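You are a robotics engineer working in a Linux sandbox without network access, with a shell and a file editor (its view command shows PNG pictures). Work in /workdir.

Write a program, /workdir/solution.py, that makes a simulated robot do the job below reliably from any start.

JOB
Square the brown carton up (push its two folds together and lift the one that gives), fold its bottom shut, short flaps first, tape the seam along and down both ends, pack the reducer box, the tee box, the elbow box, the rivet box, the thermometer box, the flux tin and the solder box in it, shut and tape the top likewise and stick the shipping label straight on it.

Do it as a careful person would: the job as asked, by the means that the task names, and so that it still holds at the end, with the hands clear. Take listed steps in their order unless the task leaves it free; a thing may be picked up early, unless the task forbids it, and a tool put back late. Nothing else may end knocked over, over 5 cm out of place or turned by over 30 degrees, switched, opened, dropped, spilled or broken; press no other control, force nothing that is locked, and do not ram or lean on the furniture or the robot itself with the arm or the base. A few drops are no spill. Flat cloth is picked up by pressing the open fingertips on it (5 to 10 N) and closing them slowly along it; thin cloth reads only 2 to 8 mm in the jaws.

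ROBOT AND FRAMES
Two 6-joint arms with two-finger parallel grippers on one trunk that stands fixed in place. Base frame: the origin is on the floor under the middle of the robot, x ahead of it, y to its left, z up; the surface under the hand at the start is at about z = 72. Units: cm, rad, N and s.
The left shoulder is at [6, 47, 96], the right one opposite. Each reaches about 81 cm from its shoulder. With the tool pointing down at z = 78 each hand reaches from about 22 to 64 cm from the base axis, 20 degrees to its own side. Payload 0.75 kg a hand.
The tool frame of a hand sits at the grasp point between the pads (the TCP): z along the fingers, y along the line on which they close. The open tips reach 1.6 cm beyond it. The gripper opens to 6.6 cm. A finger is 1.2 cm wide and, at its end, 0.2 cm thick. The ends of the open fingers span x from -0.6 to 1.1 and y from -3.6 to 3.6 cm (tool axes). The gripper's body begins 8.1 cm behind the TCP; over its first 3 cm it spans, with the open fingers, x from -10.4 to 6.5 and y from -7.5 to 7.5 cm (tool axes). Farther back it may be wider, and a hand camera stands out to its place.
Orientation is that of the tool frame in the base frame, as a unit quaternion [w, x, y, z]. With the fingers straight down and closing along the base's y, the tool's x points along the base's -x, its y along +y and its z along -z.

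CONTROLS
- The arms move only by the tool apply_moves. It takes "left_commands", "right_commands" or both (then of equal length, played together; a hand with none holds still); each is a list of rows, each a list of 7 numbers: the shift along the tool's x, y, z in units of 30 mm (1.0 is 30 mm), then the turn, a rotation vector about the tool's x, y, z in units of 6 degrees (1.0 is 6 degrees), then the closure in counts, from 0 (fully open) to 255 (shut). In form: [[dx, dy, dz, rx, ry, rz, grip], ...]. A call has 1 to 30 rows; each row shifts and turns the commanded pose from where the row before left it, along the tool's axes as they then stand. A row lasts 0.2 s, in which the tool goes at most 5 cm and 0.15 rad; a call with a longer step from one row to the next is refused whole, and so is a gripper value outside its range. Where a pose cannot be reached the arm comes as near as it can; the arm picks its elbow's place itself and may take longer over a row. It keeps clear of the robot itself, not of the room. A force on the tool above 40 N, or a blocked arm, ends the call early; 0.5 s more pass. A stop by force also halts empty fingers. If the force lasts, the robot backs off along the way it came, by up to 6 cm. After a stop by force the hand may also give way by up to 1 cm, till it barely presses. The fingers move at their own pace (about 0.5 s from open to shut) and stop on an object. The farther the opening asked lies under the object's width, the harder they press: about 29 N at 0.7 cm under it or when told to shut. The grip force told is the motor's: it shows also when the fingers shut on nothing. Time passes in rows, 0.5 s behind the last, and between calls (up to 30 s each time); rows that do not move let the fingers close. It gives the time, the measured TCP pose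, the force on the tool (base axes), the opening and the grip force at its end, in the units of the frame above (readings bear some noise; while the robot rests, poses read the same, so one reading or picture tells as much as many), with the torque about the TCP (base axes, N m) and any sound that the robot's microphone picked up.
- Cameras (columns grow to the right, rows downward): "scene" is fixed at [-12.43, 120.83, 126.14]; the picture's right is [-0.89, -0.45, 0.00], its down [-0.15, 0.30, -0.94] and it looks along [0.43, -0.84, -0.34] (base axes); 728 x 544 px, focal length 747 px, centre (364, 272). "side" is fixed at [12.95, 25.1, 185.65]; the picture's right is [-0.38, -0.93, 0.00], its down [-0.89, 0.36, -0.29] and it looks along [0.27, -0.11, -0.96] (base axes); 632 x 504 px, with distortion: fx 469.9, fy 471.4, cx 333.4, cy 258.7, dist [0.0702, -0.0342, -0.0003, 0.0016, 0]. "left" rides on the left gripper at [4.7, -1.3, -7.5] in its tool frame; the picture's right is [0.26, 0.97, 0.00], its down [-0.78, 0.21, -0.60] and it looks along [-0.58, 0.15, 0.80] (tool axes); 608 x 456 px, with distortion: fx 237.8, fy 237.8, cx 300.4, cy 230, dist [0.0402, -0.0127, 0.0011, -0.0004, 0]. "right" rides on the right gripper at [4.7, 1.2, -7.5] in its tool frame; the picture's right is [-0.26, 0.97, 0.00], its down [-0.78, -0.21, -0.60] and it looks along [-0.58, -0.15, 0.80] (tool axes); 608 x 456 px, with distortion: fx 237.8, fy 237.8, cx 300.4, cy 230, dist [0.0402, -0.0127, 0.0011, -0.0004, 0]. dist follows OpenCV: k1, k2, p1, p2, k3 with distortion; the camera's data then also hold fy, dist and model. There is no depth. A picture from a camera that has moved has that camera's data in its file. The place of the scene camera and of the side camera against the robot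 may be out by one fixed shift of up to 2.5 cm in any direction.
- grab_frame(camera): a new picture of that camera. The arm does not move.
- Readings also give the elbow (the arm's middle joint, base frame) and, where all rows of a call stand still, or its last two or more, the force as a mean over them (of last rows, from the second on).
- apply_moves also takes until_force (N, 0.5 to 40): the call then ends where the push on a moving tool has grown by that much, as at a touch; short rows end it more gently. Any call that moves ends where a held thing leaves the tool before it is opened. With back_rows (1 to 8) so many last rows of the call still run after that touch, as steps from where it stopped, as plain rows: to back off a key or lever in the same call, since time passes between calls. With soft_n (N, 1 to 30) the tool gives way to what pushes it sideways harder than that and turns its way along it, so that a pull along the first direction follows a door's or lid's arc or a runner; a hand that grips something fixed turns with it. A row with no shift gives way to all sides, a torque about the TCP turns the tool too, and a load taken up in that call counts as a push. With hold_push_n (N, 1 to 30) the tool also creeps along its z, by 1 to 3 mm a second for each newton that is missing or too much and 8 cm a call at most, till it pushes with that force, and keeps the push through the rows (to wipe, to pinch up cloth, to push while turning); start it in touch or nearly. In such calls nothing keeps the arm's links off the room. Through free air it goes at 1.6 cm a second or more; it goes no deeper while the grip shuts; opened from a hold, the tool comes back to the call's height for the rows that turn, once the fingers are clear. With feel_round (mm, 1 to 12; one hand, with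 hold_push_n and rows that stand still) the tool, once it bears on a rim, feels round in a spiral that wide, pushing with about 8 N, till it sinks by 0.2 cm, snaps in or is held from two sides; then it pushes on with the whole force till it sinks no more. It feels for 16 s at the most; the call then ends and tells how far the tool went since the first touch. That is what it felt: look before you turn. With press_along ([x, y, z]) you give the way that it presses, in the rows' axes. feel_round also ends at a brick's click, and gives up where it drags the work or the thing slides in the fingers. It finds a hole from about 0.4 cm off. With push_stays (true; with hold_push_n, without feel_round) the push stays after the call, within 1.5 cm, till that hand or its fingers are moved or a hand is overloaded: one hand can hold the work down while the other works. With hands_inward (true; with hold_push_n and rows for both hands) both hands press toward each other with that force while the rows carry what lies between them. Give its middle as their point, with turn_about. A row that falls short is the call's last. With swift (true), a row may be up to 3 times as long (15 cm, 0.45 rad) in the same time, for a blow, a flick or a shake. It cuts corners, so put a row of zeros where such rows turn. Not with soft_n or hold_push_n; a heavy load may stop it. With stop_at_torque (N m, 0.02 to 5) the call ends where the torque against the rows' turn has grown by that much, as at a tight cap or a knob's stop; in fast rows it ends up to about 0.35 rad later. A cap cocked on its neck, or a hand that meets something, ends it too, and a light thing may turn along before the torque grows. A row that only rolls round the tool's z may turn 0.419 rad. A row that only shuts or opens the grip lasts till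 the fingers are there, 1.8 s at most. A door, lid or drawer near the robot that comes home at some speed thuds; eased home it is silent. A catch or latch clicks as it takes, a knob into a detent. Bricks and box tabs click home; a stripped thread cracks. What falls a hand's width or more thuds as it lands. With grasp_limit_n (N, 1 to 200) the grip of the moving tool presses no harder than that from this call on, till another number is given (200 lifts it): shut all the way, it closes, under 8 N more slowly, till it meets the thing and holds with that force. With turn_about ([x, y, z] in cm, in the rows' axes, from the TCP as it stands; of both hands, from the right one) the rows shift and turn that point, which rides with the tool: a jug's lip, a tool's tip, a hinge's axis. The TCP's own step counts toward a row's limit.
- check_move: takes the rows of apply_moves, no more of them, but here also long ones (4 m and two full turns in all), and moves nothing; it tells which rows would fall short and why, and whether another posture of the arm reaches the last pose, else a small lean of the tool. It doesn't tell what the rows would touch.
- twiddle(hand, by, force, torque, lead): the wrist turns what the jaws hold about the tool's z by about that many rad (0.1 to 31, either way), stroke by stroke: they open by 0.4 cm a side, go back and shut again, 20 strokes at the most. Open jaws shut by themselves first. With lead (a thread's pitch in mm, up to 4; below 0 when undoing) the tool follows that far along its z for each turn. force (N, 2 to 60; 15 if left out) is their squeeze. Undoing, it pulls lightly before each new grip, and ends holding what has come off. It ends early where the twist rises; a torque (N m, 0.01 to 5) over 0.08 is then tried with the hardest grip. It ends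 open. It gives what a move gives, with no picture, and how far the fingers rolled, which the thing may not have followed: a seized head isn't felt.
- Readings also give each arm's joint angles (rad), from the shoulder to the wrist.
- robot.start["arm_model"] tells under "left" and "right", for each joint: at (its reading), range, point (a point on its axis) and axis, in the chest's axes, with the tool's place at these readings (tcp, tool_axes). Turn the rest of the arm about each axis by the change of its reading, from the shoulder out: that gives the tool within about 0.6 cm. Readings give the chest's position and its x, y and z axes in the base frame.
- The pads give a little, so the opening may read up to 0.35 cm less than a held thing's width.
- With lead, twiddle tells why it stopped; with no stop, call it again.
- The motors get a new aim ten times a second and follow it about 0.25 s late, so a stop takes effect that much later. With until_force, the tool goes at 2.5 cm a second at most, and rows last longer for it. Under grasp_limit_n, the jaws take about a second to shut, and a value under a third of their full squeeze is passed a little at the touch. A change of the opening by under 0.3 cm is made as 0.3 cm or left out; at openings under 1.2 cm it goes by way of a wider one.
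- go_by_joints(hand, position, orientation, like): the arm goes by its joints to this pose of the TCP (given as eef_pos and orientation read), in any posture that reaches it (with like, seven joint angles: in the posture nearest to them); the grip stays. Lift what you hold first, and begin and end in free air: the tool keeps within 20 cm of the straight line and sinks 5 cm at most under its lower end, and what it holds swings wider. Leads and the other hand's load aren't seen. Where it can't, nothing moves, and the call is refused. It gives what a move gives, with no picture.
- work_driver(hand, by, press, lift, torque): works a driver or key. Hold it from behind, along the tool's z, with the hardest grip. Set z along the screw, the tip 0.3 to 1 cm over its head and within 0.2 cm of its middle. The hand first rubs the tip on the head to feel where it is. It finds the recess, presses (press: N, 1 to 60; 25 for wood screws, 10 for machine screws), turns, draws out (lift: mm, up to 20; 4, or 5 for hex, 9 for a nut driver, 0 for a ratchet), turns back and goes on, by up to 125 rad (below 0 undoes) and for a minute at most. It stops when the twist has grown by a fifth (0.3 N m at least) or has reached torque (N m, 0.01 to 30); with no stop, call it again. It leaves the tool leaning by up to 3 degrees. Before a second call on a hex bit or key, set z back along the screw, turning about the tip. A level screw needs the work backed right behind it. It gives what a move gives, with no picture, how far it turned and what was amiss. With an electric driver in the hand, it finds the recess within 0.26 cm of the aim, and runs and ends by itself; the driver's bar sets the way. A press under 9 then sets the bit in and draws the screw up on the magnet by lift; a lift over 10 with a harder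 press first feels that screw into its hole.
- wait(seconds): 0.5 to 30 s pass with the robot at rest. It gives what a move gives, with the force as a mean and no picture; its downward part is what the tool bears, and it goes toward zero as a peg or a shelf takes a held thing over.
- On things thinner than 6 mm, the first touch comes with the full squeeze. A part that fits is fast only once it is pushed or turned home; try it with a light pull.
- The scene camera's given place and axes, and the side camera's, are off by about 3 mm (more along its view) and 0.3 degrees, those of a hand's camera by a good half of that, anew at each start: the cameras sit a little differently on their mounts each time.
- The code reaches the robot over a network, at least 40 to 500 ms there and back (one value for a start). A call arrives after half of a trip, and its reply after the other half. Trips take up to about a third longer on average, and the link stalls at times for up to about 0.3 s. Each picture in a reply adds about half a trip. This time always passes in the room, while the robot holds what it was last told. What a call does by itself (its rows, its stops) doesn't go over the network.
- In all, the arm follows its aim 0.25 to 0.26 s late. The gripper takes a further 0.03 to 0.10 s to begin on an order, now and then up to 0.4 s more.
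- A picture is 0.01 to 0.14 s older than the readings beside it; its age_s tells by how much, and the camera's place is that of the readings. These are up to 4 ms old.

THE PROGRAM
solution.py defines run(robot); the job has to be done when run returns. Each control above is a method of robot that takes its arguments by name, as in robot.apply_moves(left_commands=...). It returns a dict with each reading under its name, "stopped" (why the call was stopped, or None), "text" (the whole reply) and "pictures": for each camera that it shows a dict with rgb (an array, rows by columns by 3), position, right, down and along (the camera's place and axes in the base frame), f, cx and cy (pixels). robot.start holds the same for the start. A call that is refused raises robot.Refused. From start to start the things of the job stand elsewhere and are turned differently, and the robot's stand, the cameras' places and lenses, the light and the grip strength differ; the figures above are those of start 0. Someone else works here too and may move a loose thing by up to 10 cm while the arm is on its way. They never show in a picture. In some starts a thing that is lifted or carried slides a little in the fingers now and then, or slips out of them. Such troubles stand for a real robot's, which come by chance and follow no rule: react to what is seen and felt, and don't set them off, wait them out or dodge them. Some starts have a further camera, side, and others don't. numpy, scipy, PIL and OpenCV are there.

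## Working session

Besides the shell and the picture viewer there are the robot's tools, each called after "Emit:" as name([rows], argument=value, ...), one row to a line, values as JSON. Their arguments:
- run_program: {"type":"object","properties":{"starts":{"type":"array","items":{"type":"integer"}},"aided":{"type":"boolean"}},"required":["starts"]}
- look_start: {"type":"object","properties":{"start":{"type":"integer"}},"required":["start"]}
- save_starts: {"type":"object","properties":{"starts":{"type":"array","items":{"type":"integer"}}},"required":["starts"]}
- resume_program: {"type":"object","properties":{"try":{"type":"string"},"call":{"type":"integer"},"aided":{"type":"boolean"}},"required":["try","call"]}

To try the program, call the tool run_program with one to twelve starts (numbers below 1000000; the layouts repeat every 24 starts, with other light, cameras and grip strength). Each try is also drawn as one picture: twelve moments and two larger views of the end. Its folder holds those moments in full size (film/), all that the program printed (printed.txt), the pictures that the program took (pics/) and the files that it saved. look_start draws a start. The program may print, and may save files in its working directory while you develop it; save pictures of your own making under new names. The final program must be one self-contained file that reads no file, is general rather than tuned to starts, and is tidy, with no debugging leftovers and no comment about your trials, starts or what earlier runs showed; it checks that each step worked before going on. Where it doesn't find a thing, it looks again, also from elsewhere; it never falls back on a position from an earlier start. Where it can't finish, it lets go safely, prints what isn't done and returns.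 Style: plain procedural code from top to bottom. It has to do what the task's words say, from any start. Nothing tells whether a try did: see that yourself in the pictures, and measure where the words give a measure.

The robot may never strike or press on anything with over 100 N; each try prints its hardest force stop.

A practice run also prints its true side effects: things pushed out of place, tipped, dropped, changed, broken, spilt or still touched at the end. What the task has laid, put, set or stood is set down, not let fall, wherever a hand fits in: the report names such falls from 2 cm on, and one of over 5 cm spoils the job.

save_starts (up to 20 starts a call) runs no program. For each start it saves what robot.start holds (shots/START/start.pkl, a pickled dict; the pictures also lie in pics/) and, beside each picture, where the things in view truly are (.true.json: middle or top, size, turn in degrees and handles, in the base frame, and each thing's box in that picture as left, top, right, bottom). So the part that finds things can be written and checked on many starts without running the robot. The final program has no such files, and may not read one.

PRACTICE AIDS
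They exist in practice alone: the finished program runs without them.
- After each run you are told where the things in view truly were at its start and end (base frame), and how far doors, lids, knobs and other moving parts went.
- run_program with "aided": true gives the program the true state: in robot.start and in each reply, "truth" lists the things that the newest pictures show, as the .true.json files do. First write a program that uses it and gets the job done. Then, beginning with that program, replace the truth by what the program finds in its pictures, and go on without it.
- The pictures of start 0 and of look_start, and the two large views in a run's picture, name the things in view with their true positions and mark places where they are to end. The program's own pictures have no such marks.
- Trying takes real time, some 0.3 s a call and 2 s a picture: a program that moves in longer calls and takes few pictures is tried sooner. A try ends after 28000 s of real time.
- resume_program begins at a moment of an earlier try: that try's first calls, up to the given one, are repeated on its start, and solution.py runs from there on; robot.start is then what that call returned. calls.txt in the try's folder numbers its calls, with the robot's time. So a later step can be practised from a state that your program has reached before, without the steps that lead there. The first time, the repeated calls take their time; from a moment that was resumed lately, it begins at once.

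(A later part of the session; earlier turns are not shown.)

```bash
cd /workdir && cat dev/src/80_tape.py dev/src/85_pack.py
```

```text
# ---------------------------------------------------------------- taping

GRIP_AT, GRIP_AXES, GUN_MIDDLE, GUN_WEIGHT = vec(-4.8, -1.8, -0.4), np.diag([1.0, -1, -1]), vec(3.1, -0.5, 0), 4.6
WALL = HALF_LENGTH + CARD + 1.15  # how far from the carton's middle the roller is on an end wall
GUN_LOAD = [np.sort([GRIP_AXES @ (corner - GRIP_AT) for corner in part], 0) for part in GUN_PARTS]
HANDLE_HULL = (grid([-14.95, -2.15], [-2.45, -1.15], [-1.4, 1.4])[:, None]
               + [0.45 * unit(v) for v in grid(*[(-1, 0, 1)] * 3) if v.any()]).reshape(-1, 3)


def gun_in_hand(seat):
    """The gun's place and axes in the tool's, as it has pivoted, twisted and slid two ways in the fingers."""
    R = turn(Y, seat[0]) @ turn(Z, seat[1]) @ GRIP_AXES
    return Aim(vec(seat[2], 0, seat[3]) - R @ GRIP_AT, R)


def holding_gun(origin, axes, weight=4, force=NO_FORCE):
    """The right hand's aim that brings the gun to a pose, with a force at its roller."""
    gun = gun_in_hand(S.seat)
    R = axes @ gun.R.T
    p = origin - R @ gun.p
    torque = np.cross(origin + axes @ ROLLER - p, force) + np.cross(origin + axes @ GUN_MIDDLE - p, weight * Z)
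    return Aim(p, R, 0, np.r_[force + weight * Z, torque / 100])


def rolled_over(pose, swing, share, up=0):
    """The gun on its way from its side onto its roller, which stays on the board so that the gun can't droop."""
    late = max(0, share - 0.12) / 0.88
    axes = turn(Z, pose[2] + swing * late) @ turn(Y, 40 * late) @ turn(X, 90 * share)
    corner = axes @ (ROLLER - 2.9 * Z)
    origin = placed(ROLLER + 3 * min(1, late / 0.35) * Y, pose) - corner + (BOARD + 1.15 * norm(axes[2, :2]) + up) * Z
    aim = holding_gun(origin, axes, 4 if up else 2.5)
    return aim._replace(push=aim.push * (1, 1, 1, 0, 0, 0))


def at_roller(x, z, pitch, forward=0, upward=0, y=0):
    """The gun's roller at a place along the seam, with its handle raised by the pitch."""
    along = -X * cos(pitch) - Z * sin(pitch)
    axes = np.column_stack([along, np.cross(Y, along), Y])
    return on_carton(holding_gun(vec(x, y, z) - axes @ ROLLER, axes, force=vec(forward, 0, upward)))


def gun_point(point):
    """A point of the held gun, in the axes of the carton."""
    hand, gun = measured("right"), gun_in_hand(S.seat)
    return in_carton(hand.p + hand.R @ (gun.p + gun.R @ point))


def feel_twist():
    """Tells how far the gun's handle has twisted in the fingers from how far it has forced them apart."""
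    S.seat[1] = S.last_wall * np.interp(opening_of("right") - S.snug, (0.01, 0.04, 0.19, 0.55, 1.0), (0, 3, 9, 20, 30))


def see_grip():
    """Finds from the outline of its red handle how the gun sits in the fingers."""
    view, hand = look("right"), measured("right")
    red = np.clip((-0.04 - view.green) / 0.1, 0, 1) * (view.light > 3) - 0.5

    def handle(seat):
        gun = gun_in_hand(seat)
        return silhouette(view, hand.p + (gun.p + HANDLE_HULL @ gun.R.T) @ hand.R.T)

    seat = climb(lambda seat: (handle(seat) * red).sum() - 20 * norm(seat / vec(20, 5, 1, 1)) ** 2, np.zeros(4), vec(-6, 4, 0.6, 0.6))
    check(np.average(red, weights=handle(seat)) > 0.25, "the tape gun is not in the hand")
    S.seat = seat * vec(0.6, 0, 1.4, 0)  # the outline overstates the pivot and understates the slide
    feel_twist()
    compare_grip(seat)  #D


def across_seam(view, image, places, reach):
    """The image along lines across the seam, in steps of 1 mm; each place is an x and a z in the carton's axes."""
    top = on_carton(Aim(0 * Z, np.eye(3)))
    points = np.array([vec(x, 0, z) + np.outer(span(reach, 0.1), Y) for x, z in places])
    return np.nan_to_num(sample(image, project(view, top.p + points @ top.R.T)))


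def see_roller_on_seam():
    """Sights along the seam with the left hand's camera, and corrects the roller's place across it."""
    view, roller = look("left"), gun_point(ROLLER)
    light = np.median(across_seam(view, view.light, [(x, CARD) for x in np.arange(-6, 0, 0.4)], 2.4), 0)
    seam = span(2, 0.1)[np.argmax(np.minimum(light[:-8], light[8:]) - light[4:-4])]
    warmth = np.percentile(across_seam(view, view.warmth, [(roller[0] + 1, roller[2] + dz) for dz in span(1, 0.2)], 9), 65, 0)
    contrast = np.convolve(warmth, np.r_[[-0.1] * 5, [0] * 3, [1 / 45] * 45, [0] * 3, [-0.1] * 5], "valid")
    off = span(6, 0.1)[contrast.argmax()] - seam
    note("   sight seam", round(seam, 1), "off", round(off, 1), "model", roller, "contrast", round(contrast.max(), 2))  #D
    check(contrast.max() > 0.3, "the tape gun's roller is not over the seam")
    S.seat[3] -= off - roller[1]
    return off


def take_gun():
    """Takes the tape gun by its handle and stands it up."""
    def way(pose, swing):
        grasp = rolled_over(pose, swing, 0)
        grasp = Aim(grasp.p, turn(heading(pose[2]), 11) @ grasp.R, 5.5)
        return ([backed(grasp, 10), backed(grasp, 4), grasp] + [rolled_over(pose, swing, share) for share in np.linspace(0.15, 0.85, 7)]
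                + [rolled_over(pose, swing, 1, up) for up in (3, 10)] + [at_roller(-21, 3, 85)])

    def merit(pose, swing):
        aims = way(pose, swing) + seam
        blocks = blocks_of(["label feeder"]) + carton_blocks(S.carton, S.flaps)
        free = room(hand_points("right", 2.2, GUN_LOAD), aims[3:-4], blocks).min()
        return min(ease("right", aims), 0.15) + 0.1 * min(free, 2) - 0.001 * abs(swing + 30)

    S.seat, S.last_wall = np.zeros(4), -1
    seam = [at_roller(-WALL, -4.5, 120), at_roller(10, 1.3, 85), at_roller(WALL, -4.5, 15)]
    if S.failures:
        seen = find_gun(overview(), (S.things["tape board"] + S.carton) / 2, 40)
        check(seen is not None, "the tape gun is not to be seen")
        S.things["tape gun"] = seen
    for _ in range(3):
        pose = S.things["tape gun"]
        swing = max(range(-50, 11, 10), key=lambda swing: merit(pose, swing))
        note("   swing", swing, round(merit(pose, swing), 2))  #D
        travel("right", *way(pose, swing), *seam)
        seen = find_gun(overview() + [look("right")], pose, 14)
        check(seen is not None, "the tape gun is not to be seen")
        S.things["tape gun"] = seen
        compare_gun(seen)  #D
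        if norm((seen - pose) * vec(1, 1, 0.2)) < 1.5:
            break
    aims = way(seen, swing)
    move(free=True, right=aims[1])
    move(step=1.5, right=aims[2])
    settle("right")
    set_fingers("right", 0)
    check(1.7 < opening_of("right") < 2.6, "the fingers have missed the tape gun's handle")
    S.snug = opening_of("right")
    S.arm["right"].load, S.arm["right"].put_back = GUN_LOAD, partial(put_gun_back, S.things.pop("tape gun"), swing)
    move(step=2, spin=0.1, right=aims[3:-1])
    move(step=3, spin=0.1, right=aims[-1])
    S.snug = min(S.snug, opening_of("right"))


def put_gun_back(pose, swing):
    """Takes the gun round the carton's near side and lays it down where it was."""
    x, y, z = gun_point(ROLLER)
    if abs(y) < 12 and z < 2:
        aside = shifted(aimed("right"), 2.5 * np.sign(x) * (z < 0) * heading(S.carton[2]))
        move(step=1.5, right=[aside, shifted(aside, (3 - z) * Z)])
    if abs(y) < 12:
        move(step=3, spin=0.1, right=[at_roller(x, 3, 85, y=14), at_roller(min(x, -12), 3, 85, y=14)])
    see_grip()
    move(step=3, spin=0.1, right=[rolled_over(pose, swing, 1, 12), rolled_over(pose, swing, 0.85, 3)])
    move(step=2, spin=0.1, right=[rolled_over(pose, swing, share) for share in np.linspace(0.85, 0.13, 7)])
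    check(measured("right").p[2] < GUN_LIES + 3, "the tape gun does not come down on its board")
    move(rest=3, right=Aim(*aimed("right")[:2], 4.5))
    S.arm["right"].load, S.arm["right"].put_back, S.things["tape gun"] = [], None, pose
    move(right=backed(aimed("right"), 12))


def on_both_flaps(height, force=0):
    return on_carton(tips_at(vec(7.5, 0, height), leaning(180, 25), OPEN, -force * Z))


def beside_seam(height, force=0):
    return on_carton(corner_at(vec(-3, -5.8, height), leaning(120, 30), 3, -force * Z))


def roll(loose, *way, step=0.5, rest=0):
    """Takes the roller along a way; `loose` marks the axes in which nothing holds it, so that its error is corrected."""
    dx, dy, dz = S.lead
    move(step=step, rest=rest, right=[at_roller(x + dx, z + dz, *more, y=dy) for x, z, *more in way])
    S.lead = S.lead + 0.8 * np.clip(vec(way[-1][0], 0, way[-1][1]) - gun_point(ROLLER), -1.5, 1.5) * loose
    feel_twist()
    note("   roller", vec(*way[-1]), gun_point(ROLLER), "lead", S.lead, "twist", round(S.seat[1], 1), "wall", round(wall_force(), 1))  #D
    return gun_point(ROLLER)


def wall_force():
    """The force along the seam on the roller, from the wrist's torque that the gun's weight does not account for."""
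    grip, torque = gun_point(GRIP_AT), 100 * measured("right").R[:, 2] @ S.reply["right_wrist_torque"]
    return (torque - GUN_WEIGHT * (grip - gun_point(GUN_MIDDLE))[0]) / (grip - gun_point(ROLLER))[2]


def roll_on_wall(side, heights, pitches):
    """Rolls the tape onto the far (-1) or near (1) end wall with a steady force. Returns where the wall was felt."""
    roll(X + Y + Z, (side * (WALL + 2), heights[0], pitches[0]), step=1.5)
    S.last_wall, push, felt, twist = side, 3 - side, [], 0
    S.heard.clear()
    for z, pitch in zip(heights, pitches):
        for _ in range(10):
            place = roll(Y + Z, (side * WALL, z, pitch, -side * push), rest=1)
            lacking = 5.2 - side * wall_force()
            push += np.clip(lacking, -2, 2.5)
            check(side * place[0] > WALL - 3 and abs(S.seat[1]) < 28, "the roller finds no hold on the end wall")
            felt += [place[0]] * int(lacking < 2.5)
            yielded, twist = S.seat[1] - twist, S.seat[1]
            S.seat[1] += 0.6 * yielded * (abs(twist) < 14)  # the handle goes on twisting till it lies against the fingers
            if lacking < 0.6 and abs(place[2] - z) < 0.6:
                break
        probe()  #D
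    check(felt and "rip" in S.heard, "the tape does not take on the end wall")
    return np.mean(felt)


def start_tape():
    """Starts the tape on the far end wall and brings it over the edge. Returns how far the carton was off along the seam."""
    S.lead = np.zeros(3)
    roll(X + Y + Z, (-WALL - 2.5, 2.5, 105), step=2)
    see_grip()
    see_roller_on_seam()
    off = np.clip(roll_on_wall(-1, np.linspace(-4.3, -1.3, 4), [114] * 4) + WALL, -1.5, 1.5)
    S.seat[1] = 0
    roll(Y, (off - WALL - 0.7, -1.3, 112))
    roll(Y, (off - WALL - 0.5, 2, 105), (off - 10.3, 2.5, 85), step=1.2)
    see_grip()
    for _ in range(4):
        place = roll(X + Y + Z, (off - 10.3, 2.5, 85))
        if abs(see_roller_on_seam()) < 0.6 and abs(place[0] - off + 10.3) < 0.6:
            break
    return off


def finish_tape():
    """Takes the tape down the near end wall, with the handle as low as the robot's body allows, and cuts it."""
    heights = np.linspace(-1, -4.3, 4)
    pitches = np.interp(on_carton(Aim(0 * Z, np.eye(3))).p[2] + heights, (77.5, 81.5), (39, 24))
    roll(Y, (gun_point(ROLLER)[0], 3, 80), (WALL + 1, 3, pitches[0]), (WALL + 2, 2, pitches[0]), step=1.2)
    roll_on_wall(1, heights, pitches)
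    S.heard.clear()
    for pitch in (46, 53, 58):
        if "snap" not in S.heard:
            roll(Y + Z, (WALL, -4.5, pitch, -2))
    roll(Y, (WALL + 3, -4.5, 55), (WALL + 3, 3.5, 55), (WALL + 3, 3.5, 85), step=1.5)


def run_tape():
    """Holds the long flaps shut with the left hand and runs the gun along the seam."""
    travel("left", on_both_flaps(8), on_both_flaps(0), beside_seam(3))
    confirm_carton()
    move(free=True, left=on_both_flaps(7))
    move(step=1, left=[on_both_flaps(5.3), on_both_flaps(3, 8), on_both_flaps(0.7, 16), on_both_flaps(0.6, 20)])
    check(tips_of("left")[2] < 1.5, "the long flaps do not close")
    see_carton(90, 90, 90, 90)
    off = start_tape()
    S.heard.clear()
    roll(Y, (off - 10.3, 1.35, 85, 0, -12), rest=1)
    for x in (-7, -3):
        roll(X + Y, (off + x, 1.35, 85, 0.5, -12), step=0.7)
    check("rip" in S.heard and "snap" not in S.heard, "the tape does not run off the roll")
    move(step=1.5, left=[on_both_flaps(0.6), on_both_flaps(5), on_carton(tips_at(vec(9, -11, 5), leaning(150, 25)))])
    for x in (3, 8, 10.3):
        roll(X + Y, (off + x, 1.35, 85, 0.5, -12), step=0.8)
    probe()  #D
    move(step=2.5, free=True, left=beside_seam(4))
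    move(step=1, left=[beside_seam(0.2), beside_seam(0.2, 15)])
    finish_tape()
    move(left=[beside_seam(0.2), beside_seam(5), shifted(beside_seam(5), vec(0, 22, 8))])


def seam_is_taped():
    """Whether each hand's camera sees tape on its half of the seam and down its end wall."""
    travel("right", on_carton(Aim(vec(-22, 7, 2), leaning(-35, 20), OPEN)))
    travel("left", on_carton(Aim(vec(22, -7, 4), leaning(145, 20), OPEN)))
    see_carton(88, 88, (42, 90), (42, 90))
    contrasts = []
    for hand in HANDS:
        places = [(x, CARD) for x in (0, 3.5, 7, 10.5)] + [(HALF_LENGTH + CARD, z) for z in (-1.2, -2.4, -3.6)]
        view = look(hand)
        warmth = across_seam(view, view.warmth, np.multiply(places, (-MIRROR[hand], 1)), 6.5)
        contrasts += list(np.median(warmth[:, 52:79], 1) - np.percentile(np.c_[warmth[:, :22], warmth[:, -22:]], 75, 1))
    note("   TAPE", np.round(100 * np.array(contrasts)).reshape(2, -1))  #D
    if np.max(np.reshape(contrasts, (2, -1))[:, :4]) > 0.3:
        S.flaps = [90] * 4
    return min(contrasts) > 0.2


def tape_seam():
    if not (S.failures and seam_is_taped()):
        take_gun()
        run_tape()
        S.arm["right"].put_back()
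        check(seam_is_taped(), "the tape does not lie all along the seam and down both ends")

# ---------------------------------------------------------------- packing

# Each item's place along the carton, its row, and the side from which it is slid up to a wall or neighbour.
SLOTS = {"reducer box": (-8.2, -1, 1), "tee box": (8.3, -1, -1), "elbow box": (0.1, -1, 0), "rivet box": (-9.0, 1, 1),
         "thermometer box": (8.1, 1, -1), "flux tin": (-4.2, 1, 1), "solder box": (1.2, 1, 0)}
FLOOR = 2 * CARD - 2 * HALF_HEIGHT - CARD


def tip_onto_side():
    tip_over(HALF_TURNED, [0] * 4, free_spot(43, 2, 90), {"left": (4.5, -1), "right": (4.5, -1)})


def tip_upright():
    tip_over(UPRIGHT, [0] * 4, free_spot(37, 5, 90), {"left": (2.5, 0), "right": (2.5, 0)})


def spread_long_flaps():
    """Bends the long flaps outward to make room for the hand."""
    def push(hand, angle, away=0, up=0):
        out = MIRROR[hand] * Y
        normal = out * cos(angle) - Z * sin(angle)
        point = HALF_WIDTH * out + 6.5 * (Z * cos(angle) + out * sin(angle)) + up * Z
        point -= (away + 0.6 + 0.7 * max(0, 1 - angle / 20)) * normal
        R = turn(Y, -22 * MIRROR[hand]) @ leaning(90 * MIRROR[hand], 0)
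        return on_carton(tips_at(point, R, 0, 5 * normal * min(1, angle / 8) * (away == 0)))

    for hand in HANDS:
        travel(hand, push(hand, 0, 1.2, 5), push(hand, 0), push(hand, 32))
    confirm_carton()
    move(step=2, **{hand: push(hand, 0, 1.2) for hand in HANDS})
    move(step=1, **{hand: [push(hand, angle) for angle in (0, 8, 20, 32)] for hand in HANDS})
    move(step=1.5, **{hand: [push(hand, 10, 1), push(hand, 10, 1, 7)] for hand in HANDS})
    S.flaps = [0, 0, -10, -10]
    park("right")


def packing_way(name, pose, facing, quarter, sideways):
    """Aims for grasping an item, lifting it, and lowering it into its slot with the hand leaning over the middle."""
    _, width, height = S.sizes[name]
    x, row, approach = SLOTS[name]
    pitch = np.interp(facing * x, (-8, -4, 0, 4, 8), (-24, -5, 12, 22, 32))
    azimuth = pose[2] + 90 * quarter
    R = leaning(azimuth, np.clip(pitch, -22, 27))
    middle = vec(pose[0], pose[1], level_at(pose) + height / 2)
    grasp = tips_at(middle + (height / 2 - 1.1) * Z + 0.9 * R[:, 2], R, min(OPEN, width + 2))
    held = (middle - grasp.p) @ R
    grasp = tips_at(backed(grasp, -1.6).p, turn(heading(azimuth), sideways) @ R, grasp.opening)
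    lowering = []
    for up, share, short in ((21, 0.3, 3), (14, 0.6, 2.2), (9, 0.9, 1.6), (4, 1, 1.2), (1, 1, 1), (0.4, 1, 0), (0, 1, 0)):
        R = turn(X, 20 * row * share) @ leaning(90 - 90 * facing, pitch * (share if x > 0 else 1))
        place = vec(x + short * approach, 3.8 * row * share, FLOOR + up + height / 2 * cos(20) + width / 2 * sin(20))
        lowering.append(on_carton(Aim(place - R @ held, R)))
    return grasp, lowering


def plan_packing(name, pose):
    """The way to take an item that suits the arm's joints and keeps the hand clear."""
    blocks = surroundings([name, "order board"])[1:] + carton_blocks(S.carton, S.flaps)

    def merit(choice):
        grasp, lowering = packing_way(name, pose, *choice)
        margin, path = max(joint_paths("left", [grasp, shifted(grasp, 21 * Z)] + lowering[:3:2] + lowering[-1:]), key=lambda way: way[0])
        free = room(hand_points("left", grasp.opening), [grasp, backed(grasp, 4), shifted(grasp, 12 * Z), lowering[-1]], blocks)
        return (2 * min(margin, 0.3) + 0.3 * min(path[:, 2].min(), 1.2) - 0.05 * effort("left", path[0])
                + 0.5 * min(free[:3].min(), 1.2) + 0.2 * min(free[3], 1) - 0.02 * abs(choice[2]))

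    length, width, _ = S.sizes[name]
    quarters = (0, 2) if length - width > 1 else (0, 1, 2, 3)
    choice = max(itertools.product((1, -1), quarters, (0, 12, -12)), key=merit)
    note("   plan", name, choice, round(merit(choice), 2))  #D
    return choice


def look_for(name):
    """Searches the table and the carton for an item, on whichever side it may lie."""
    length, width, height = ITEMS[name][1:]
    board = S.things["order board"]
    between = (board + S.carton) / 2
    for spot in (board, S.carton, between - 10 * X, between + 10 * X, board + 12 * Y):
        travel("left", Aim(vec(np.clip(spot[0], 28, 54), spot[1], 101), DOWNWARD, OPEN))
        views = [look("left")]
        fits = {size: find_item(name, size, views, spot, 24)
                for size in ((length, width, height), (length, height, width), (width, height, length))}
        size = max(fits, key=lambda size: fits[size][1])
        if fits[size][1] > 0.9:
            S.things[name], S.sizes[name] = fits[size][0], size
            compare_item(name, fits[size][0])  #D
            return
    raise Trouble(f"the {name} is not to be seen")


def hover_over(name):
    """Brings the left hand over an item and looks at it from there. Returns its pose and the way to take it."""
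    for _ in range(3):
        pose = S.things[name]
        choice = plan_packing(name, pose)
        grasp, lowering = packing_way(name, pose, *choice)
        travel("left", shifted(grasp, 9 * Z), grasp, shifted(grasp, 21 * Z), *lowering)
        seen, certainty = find_item(name, S.sizes[name], [look("left")], pose, 12)
        check(certainty > 0.75, f"the {name} is not where it was")
        compare_item(name, seen)  #D
        length, width, _ = S.sizes[name]
        seen[2] = pose[2] + (length > width) * wrap(seen[2] - pose[2], 180 if length - width > 1 else 90)
        S.things[name] = seen
        if norm((seen - pose) * vec(1, 1, 0.1)) < 2:
            break
    return seen, choice


def set_down(grasp):
    """Takes the item in the left hand back to where it stood."""
    high = shifted(grasp, 21 * Z)._replace(opening=0)
    move(step=2, left=shifted(aimed("left"), max(0, high.p[2] - aimed("left").p[2]) * Z))
    move(step=2.5, left=[high, grasp._replace(opening=0)])
    set_fingers("left", grasp.opening)
    S.arm["left"].put_back = None


def pack(name):
    if S.failures or name not in S.things:
        S.things.pop(name, None)
        see_carton()
        look_for(name)
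    if (np.abs(in_carton(vec(*S.things[name][:2], 0))[:2]) < (HALF_LENGTH, HALF_WIDTH)).all():
        del S.things[name]
        return
    pose, choice = hover_over(name)
    see_carton()
    grasp, lowering = packing_way(name, pose, *choice)
    move(free=True, left=shifted(grasp, 3.5 * Z))
    move(step=1.5, left=grasp)
    set_fingers("left", 0)
    check(abs(opening_of("left") - S.sizes[name][1]) < 1, f"the fingers have missed the {name}")
    del S.things[name]
    S.arm["left"].put_back = partial(set_down, grasp)
    move(free=True, left=[shifted(grasp, 21 * Z)._replace(opening=0), lowering[0]])
    move(step=1.8, left=lowering[1:-3])
    move(step=0.8, left=lowering[-3:])
    check(opening_of("left") > 1, f"the {name} has slipped from the fingers")
    set_fingers("left", opening_of("left") + 1.5)
    S.arm["left"].put_back = None
    move(step=2.5, left=lowering[-4::-1])
    compare_packed(name)  #D
```

```bash
cd /workdir && sed -n '/CHECKPOINT 16/,$p' runs/078_start16/log.txt | cut -c1-260 | head -90
```

```text
CHECKPOINT 16 fold the short top flaps and the far one call 312 cpu 48
[314 642] fold_short_flaps:1546 r p[36.7 -12.4 93.2] d[0.5 -0.2 -0.3] a1 F[-5 -4 0] o0.00
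[315 646] fold_short_flaps:1550 l p[38.2 23.1 93.6] d[0.3 0 0.1] a0 F[-0 0 2] o0.00
[316] SEEN fold_short_flaps:1553 [37 5.4 86.8] [0 0 -10 -10] 0.48 moved [0 0 -0.4] err [-0.2 -0.1 -0.2] z 77.2 back t=-8 front t=-8 left wall=88
[317 648] fold_short_flaps:1555 r p[36.6 -9.9 90.1] d[0.4 0.2 0 ] a0 F[-4 -4 1] o0.00 l p[37.8 21.1 90 ] d[-0.1 0.1 -0.1] a0 F[-0 1 3] o0.00
[318 652] fold_short_flaps:1558 l p[37.6 12.5 81.6] d[0.2 -0.4 -0 ] a0 F[-4 -0 3] o0.00 r p[36.5 -1.6 87.4] d[-0.2 0.1 0.1] a0 F[-4 -6 3] o0.00
[319 655] fold_short_flaps:1559 l p[36.2 16.6 87.9] d[0.1 0.2 -0.2] a0 F[-0 -0 3] o6.56
[320 657] fold_short_flaps:1561 l p[36.3 15.4 82.4] d[0.2 0.4 -0.5] a1 F[-3 5 4] o6.54
[321 659] fold_short_flaps:1563 r p[36.3 -1.2 82.4] d[-0.4 0.4 -0 ] a1 F[-4 -2 3] o0.00
[322 662] fold_short_flaps:1565 r p[45.2 -3.1 94 ] d[-0.1 -0.3 -0.3] a0 F[-7 -6 -2] o4.98
[323] SEEN fold_short_flaps:1567 [37 5.5 87.8] [90 52 -10 -10] 0.43 moved [0 0.1 1 ] err [-0.1 0.1 0.8] z 77.2 back t=-8 front t=-8 left b=90 left t=93 left wall=88 right t=53
[324 666] fold_far_flap:1584 r p[45 -2 87.9] d[0 0.2 -0.1] a0 F[-6 -9 -0] o3.97
[325 668] fold_far_flap:1587 r p[44.7 -2.1 83.9] d[-0.3 0.1 0.1] a0 F[3 2 10] o2.58
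[326 670] fold_far_flap:1588 r p[45 -2.2 84.1] d[-0.4 0 0.3] a1 F[-9 -8 7] o0.29
[327 673] fold_far_flap:1590 r p[43.9 -2 83.7] d[-0.4 0.2 0.2] a1 F[-1 3 9] o0.30
[328 675] fold_far_flap:1593 l p[36.2 16.1 93.8] d[0.2 0.1 -0.4] a0 F[1 -1 -4] o6.56
[329 678] fold_far_flap:1594 l p[41.6 14 92.9] d[0.2 0.2 -0.1] a1 F[-4 2 1] o0.00
[330 680] fold_far_flap:1595 l p[41.3 14 89.3] d[0.2 0.2 0.7] a1 F[-4 4 17] o0.00
[331 682] fold_far_flap:1596 r p[44.1 -2.2 83.9] d[0.1 -0 0.2] a0 F[4 7 -2] o1.26
[332 686] fold_far_flap:1599 r p[39.3 -13.9 94.3] d[-0.5 0.2 -0.4] a1 F[-0 -1 -4] o3.98
[333 689] hold_near_flap:1574 r p[27 -1.7 95 ] d[-0.1 -0.1 0.1] a0 F[0 1 2] o4.99
[334] SEEN hold_near_flap:1575 [34.9 4.5 76.8] [90 90 54 -10] 0.41 moved [-2.1 -1 -11 ] err [-0.3 -0.4 -0.2] z 77.2 back t=-8 front t=55 left b=90 left t=89 left wall=88 right t=86
TROUBLE fold the short top flaps and the far one the carton has moved
[336] truth (array([35.3, 5 , 77.2]), 77.0) back t=-8 front t=55 left b=90 left t=89 left wall=88 right t=86
[337 692] stand_back:2202 l p[40.8 14 88.2] d[-0.2 0.1 -0.4] a0 F[-0 1 2] o2.51
[338 694] stand_back:2204 l p[39.4 19.5 94.8] d[0.1 0 -0.5] a0 F[5 -2 -2] o2.50
[339 698] park:1110 l p[29.9 41.8 102.9] d[-0.1 -0.2 -0.1] a0 F[2 -1 -3] o2.50
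[340 699] stand_back:2202 r p[26.9 -1.7 94.7] d[-0.2 -0.1 -0.2] a0 F[1 1 4] o4.99
[341 701] stand_back:2204 r p[26.9 -4.2 104.1] d[-0.1 -0.1 -0.5] a1 F[-0 0 -3] o4.99
[342 704] park:1110 r p[29.7 -41.7 102.6] d[-0.3 0.3 -0.4] a0 F[4 1 2] o4.99
[343] SEEN fold_first_flaps:1611 [33.8 5.7 82.8] [82 76 30 -10] 0.46 moved [-1.1 1.2 6 ] err [-0 -0.3 -0.2] z 77.2 left t=88 left wall=88
[344 709] fold_short_flaps:1546 r p[31.9 -12.2 93.7] d[0.3 -0.4 0.2] a1 F[-4 -4 -0] o0.00
[345 711] fold_short_flaps:1552 l p[33.8 17.2 91.3] d[0.1 0.1 0.2] a0 F[-4 3 1] o6.58
[346] SEEN fold_short_flaps:1553 [27.4 6.4 89.9] [82 76 30 -10] 0.44 moved [-6.4 0.7 7.1] err [-6.5 0.3 6.9] z 77.2 back t=-8 front t=29 left t=88 left wall=88 right t=81
TROUBLE fold the short top flaps and the far one the carton has moved
[348] truth (array([33.9, 6 , 77.2]), 83.0) back t=-8 front t=29 left t=88 left wall=88 right t=81
[349 714] stand_back:2202 l p[33.8 17.1 91.2] d[0.1 0 0 ] a0 F[-4 3 1] o6.58
[350 715] stand_back:2204 l p[34.6 19 100.4] d[0.6 0.1 -0.5] a0 F[2 -2 -3] o6.58
[351 717] park:1110 l p[29.8 42 102.8] d[-0.2 -0 -0.2] a0 F[4 0 1] o6.58
[352 719] stand_back:2202 r p[32 -11.9 93.4] d[0.4 -0.1 -0 ] a1 F[-4 -4 0] o2.50
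[353 720] stand_back:2204 r p[31.2 -15.6 102.1] d[0.1 -0 -0.3] a0 F[0 -0 -4] o2.50
[354 723] park:1110 r p[30 -41.9 103.1] d[-0 0.1 0.1] a0 F[5 2 0] o2.50
[355] SEEN fold_first_flaps:1611 [27.4 6.2 89.9] [6 76 -6 -10] 0.43 moved [0 -0.2 0 ] err [-6.4 0.2 6.9] z 77.2 left t=88 left wall=88
[356 733] fold_short_flaps:1546 r p[27.9 -11.5 93.3] d[0.6 -0 -0.2] a0 F[-3 -4 1] o0.00
[357 735] fold_short_flaps:1550 l p[27.8 24.2 93.7] d[0.3 0.3 0.2] a1 F[1 1 2] o0.00
[358] SEEN fold_short_flaps:1553 [27.4 6.4 89.9] [6 76 -6 -10] 0.43 moved [0 0.2 0 ] err [-6.5 0.3 6.9] z 77.2 back t=-8 front t=29 left t=88 left wall=88 right t=81
[359 738] fold_short_flaps:1555 r p[27.5 -9.3 90 ] d[0.1 -0.1 -0.1] a0 F[-2 -4 0] o0.00 l p[27.5 21.8 90.1] d[0.1 -0.1 -0 ] a0 F[1 0 2] o0.00
[360 742] fold_short_flaps:1558 l p[28.1 13.3 82.4] d[0.7 -0.5 0.7] a1 F[-1 4 16] o0.00 r p[27.1 -0.8 86.9] d[-0.3 0 -0.4] a1 F[-2 -6 -1] o0.00
[361 745] fold_short_flaps:1559 l p[25.9 17.8 87.8] d[-0 -0.2 -0.3] a0 F[1 -0 2] o6.59
[362 748] fold_short_flaps:1561 l p[26.3 16.2 82.5] d[0.4 0.3 -0.3] a1 F[-2 6 6] o6.56
[363 750] fold_short_flaps:1563 r p[27.2 -0.4 84 ] d[-0.2 0.3 1.5] a2 F[-8 -17 24] o0.00
[364 752] fold_short_flaps:1565 r p[36.1 -1.5 94.1] d[0 -0.1 -0.2] a0 F[-5 -6 -1] o4.96
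[365] SEEN fold_short_flaps:1567 [27.4 5.5 89.9] [90 68 -6 -10] 0.38 moved [0 -0.9 -0.1] err [-5.8 -0 1.9] z 77.2 back t=-12 front t=27 left t=92 left wall=88 right t=80
[366 757] fold_far_flap:1584 r p[36.8 -2.3 88.8] d[1.1 -0.4 0.8] a1 F[-0 -5 4] o4.03
[367 758] fold_far_flap:1586 r p[36.8 -2.3 88.4] d[1.1 -0.3 0.4] a1 F[9 5 11] o4.06
[368 759] fold_far_flap:1586 r p[35.5 -2.2 87.6] d[-0.2 -0.3 -0.4] a1 F[5 1 5] o4.03
[369 761] fold_far_flap:1587 r p[35.5 -1.6 86.1] d[-0.2 0.4 2.3] a3 F[-7 -14 36] o3.09
[370 763] fold_far_flap:1588 r p[35.7 -1.4 86.1] d[-0.4 0.6 2.3] a3 F[-12 -20 30] o3.09
TROUBLE fold the short top flaps and the far one the fingers have missed the far flap
[372] truth (array([33.5, 6.1, 77.2]), 91.0) back t=-12 front t=65 left t=92 left wall=88 right t=87
[373 765] stand_back:2202 l p[26.4 16.1 82.5] d[0.5 0.2 -0.3] a1 F[1 2 1] o6.58
[374 766] stand_back:2204 l p[25.8 17.5 92.3] d[-0.1 -0.2 -0.3] a1 F[0 -2 -4] o6.59
[375 769] park:1110 l p[30 42 102.7] d[0 -0 -0.3] a1 F[4 -1 2] o6.59
[376 770] stand_back:2202 r p[35.8 -1.2 86.3] d[-0.3 0.8 2.5] a3 F[-9 -16 25] o3.09
[377 772] stand_back:2204 r p[34.6 -3.2 92.6] d[-1.5 0.5 -1 ] a2 F[1 1 -4] o2.50
[378 775] park:1110 r p[29.4 -41.2 102.5] d[-0.6 0.8 -0.5] a2 F[5 1 1] o2.50
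[379] SEEN fold_first_flaps:1611 [28.8 5.2 86.9] [76 12 14 -10] 0.49 moved [1.4 -0.2 -3 ] err [-3.6 -0.1 0.9] z 77.2 left t=89 left wall=88
[380 780] fold_short_flaps:1546 r p[27.8 -12.1 93.5] d[-0.1 0.3 -0 ] a1 F[-2 -4 1] o0.00
[381 782] fold_short_flaps:1552 l p[27.9 17.1 91.1] d[-0 -0.3 -0 ] a1 F[-4 3 0] o6.59
[382] SEEN fold_short_flaps:1553 [28.7 5.2 87.3] [76 12 14 -10] 0.40 moved [-0.1 0 0.4] err [-3.7 -0.1 1.3] z 77.2 back t=-8 front t=35 left t=89 left wall=88 right t=83
[383 784] fold_short_flaps:1555 r p[27.8 -10.3 90.1] d[-0.2 -0 -0 ] a0 F[-3 -5 1] o0.00 l p[27.8 17.3 88.2] d[-0 -0 0] a0 F[-0 -1 2] o6.59
[384 786] fold_short_flaps:1561 l p[27.9 15.2 82.7] d[0.2 0.4 -0.2] a1 F[-3 6 4] o6.58
[385 791] fold_short_flaps:1563 r p[28.2 -1.4 84.2] d[-0.2 -0.1 0.3] a1 F[-7 -14 16] o0.00
[386 793] fold_short_flaps:1565 r p[37 -3.1 94.1] d[0 -0.2 -0.3] a0 F[-5 -6 -1] o4.98
[387] SEEN fold_short_flaps:1567 [29 4.2 84.7] [90 68 14 -10] 0.39 moved [0.2 -1 -2.6] err [-3.8 0.4 -3.3] z 77.2 back t=-5 front t=34 left b=90 left t=90 left wall=88 right t=83
[388 798] fold_far_flap:1584 r p[36.6 -4.1 87.8] d[0.1 -0.2 -0.2] a1 F[-5 -6 -0] o3.97
[389 799] fold_far_flap:1586 r p[36.5 -3.9 87.8] d[0 0.1 -0.2] a0 F[6 8 0] o3.98
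[390 800] fold_far_flap:1586 r p[36.6 -4 87.7] d[0.1 -0 -0.3] a0 F[6 9 -1] o3.98
[391 802] fold_far_flap:1587 r p[37.3 -3.5 86.6] d[0.7 0.4 2.8] a4 F[-4 -8 28] o2.82
[392 804] fold_far_flap:1588 r p[39.5 -3.8 87.2] d[2.6 0.2 3.4] a6 F[4 -2 23] o0.59
TROUBLE fold the short top flaps and the far one the fingers have missed the far flap
[394] truth (array([32.6, 3.7, 77.2]), 87.0) back t=-5 front t=13 left b=90 left t=90 left wall=88 right t=70
[395 806] stand_back:2202 l p[27.9 14.9 82.7] d[0.2 0 -0.1] a1 F[-1 1 -0] o6.59
[396 808] stand_back:2204 l p[28 16.5 92.3] d[0.2 -0.2 -0.3] a0 F[-0 -1 -3] o6.59
[397 810] park:1110 l p[29.7 41.8 103.1] d[-0.3 -0.2 0.1] a0 F[4 -1 2] o6.59
[398 812] stand_back:2202 r p[38.4 -4.1 85.1] d[1.5 -0.1 1.3] a2 F[4 0 7] o2.50
[399 814] stand_back:2204 r p[36.3 -5.9 93.4] d[-0.4 -0.1 -0.2] a1 F[0 1 -4] o2.46
[400 817] park:1110 r p[29.7 -42.1 103 ] d[-0.3 -0.1 -0 ] a1 F[5 1 2] o2.46
```

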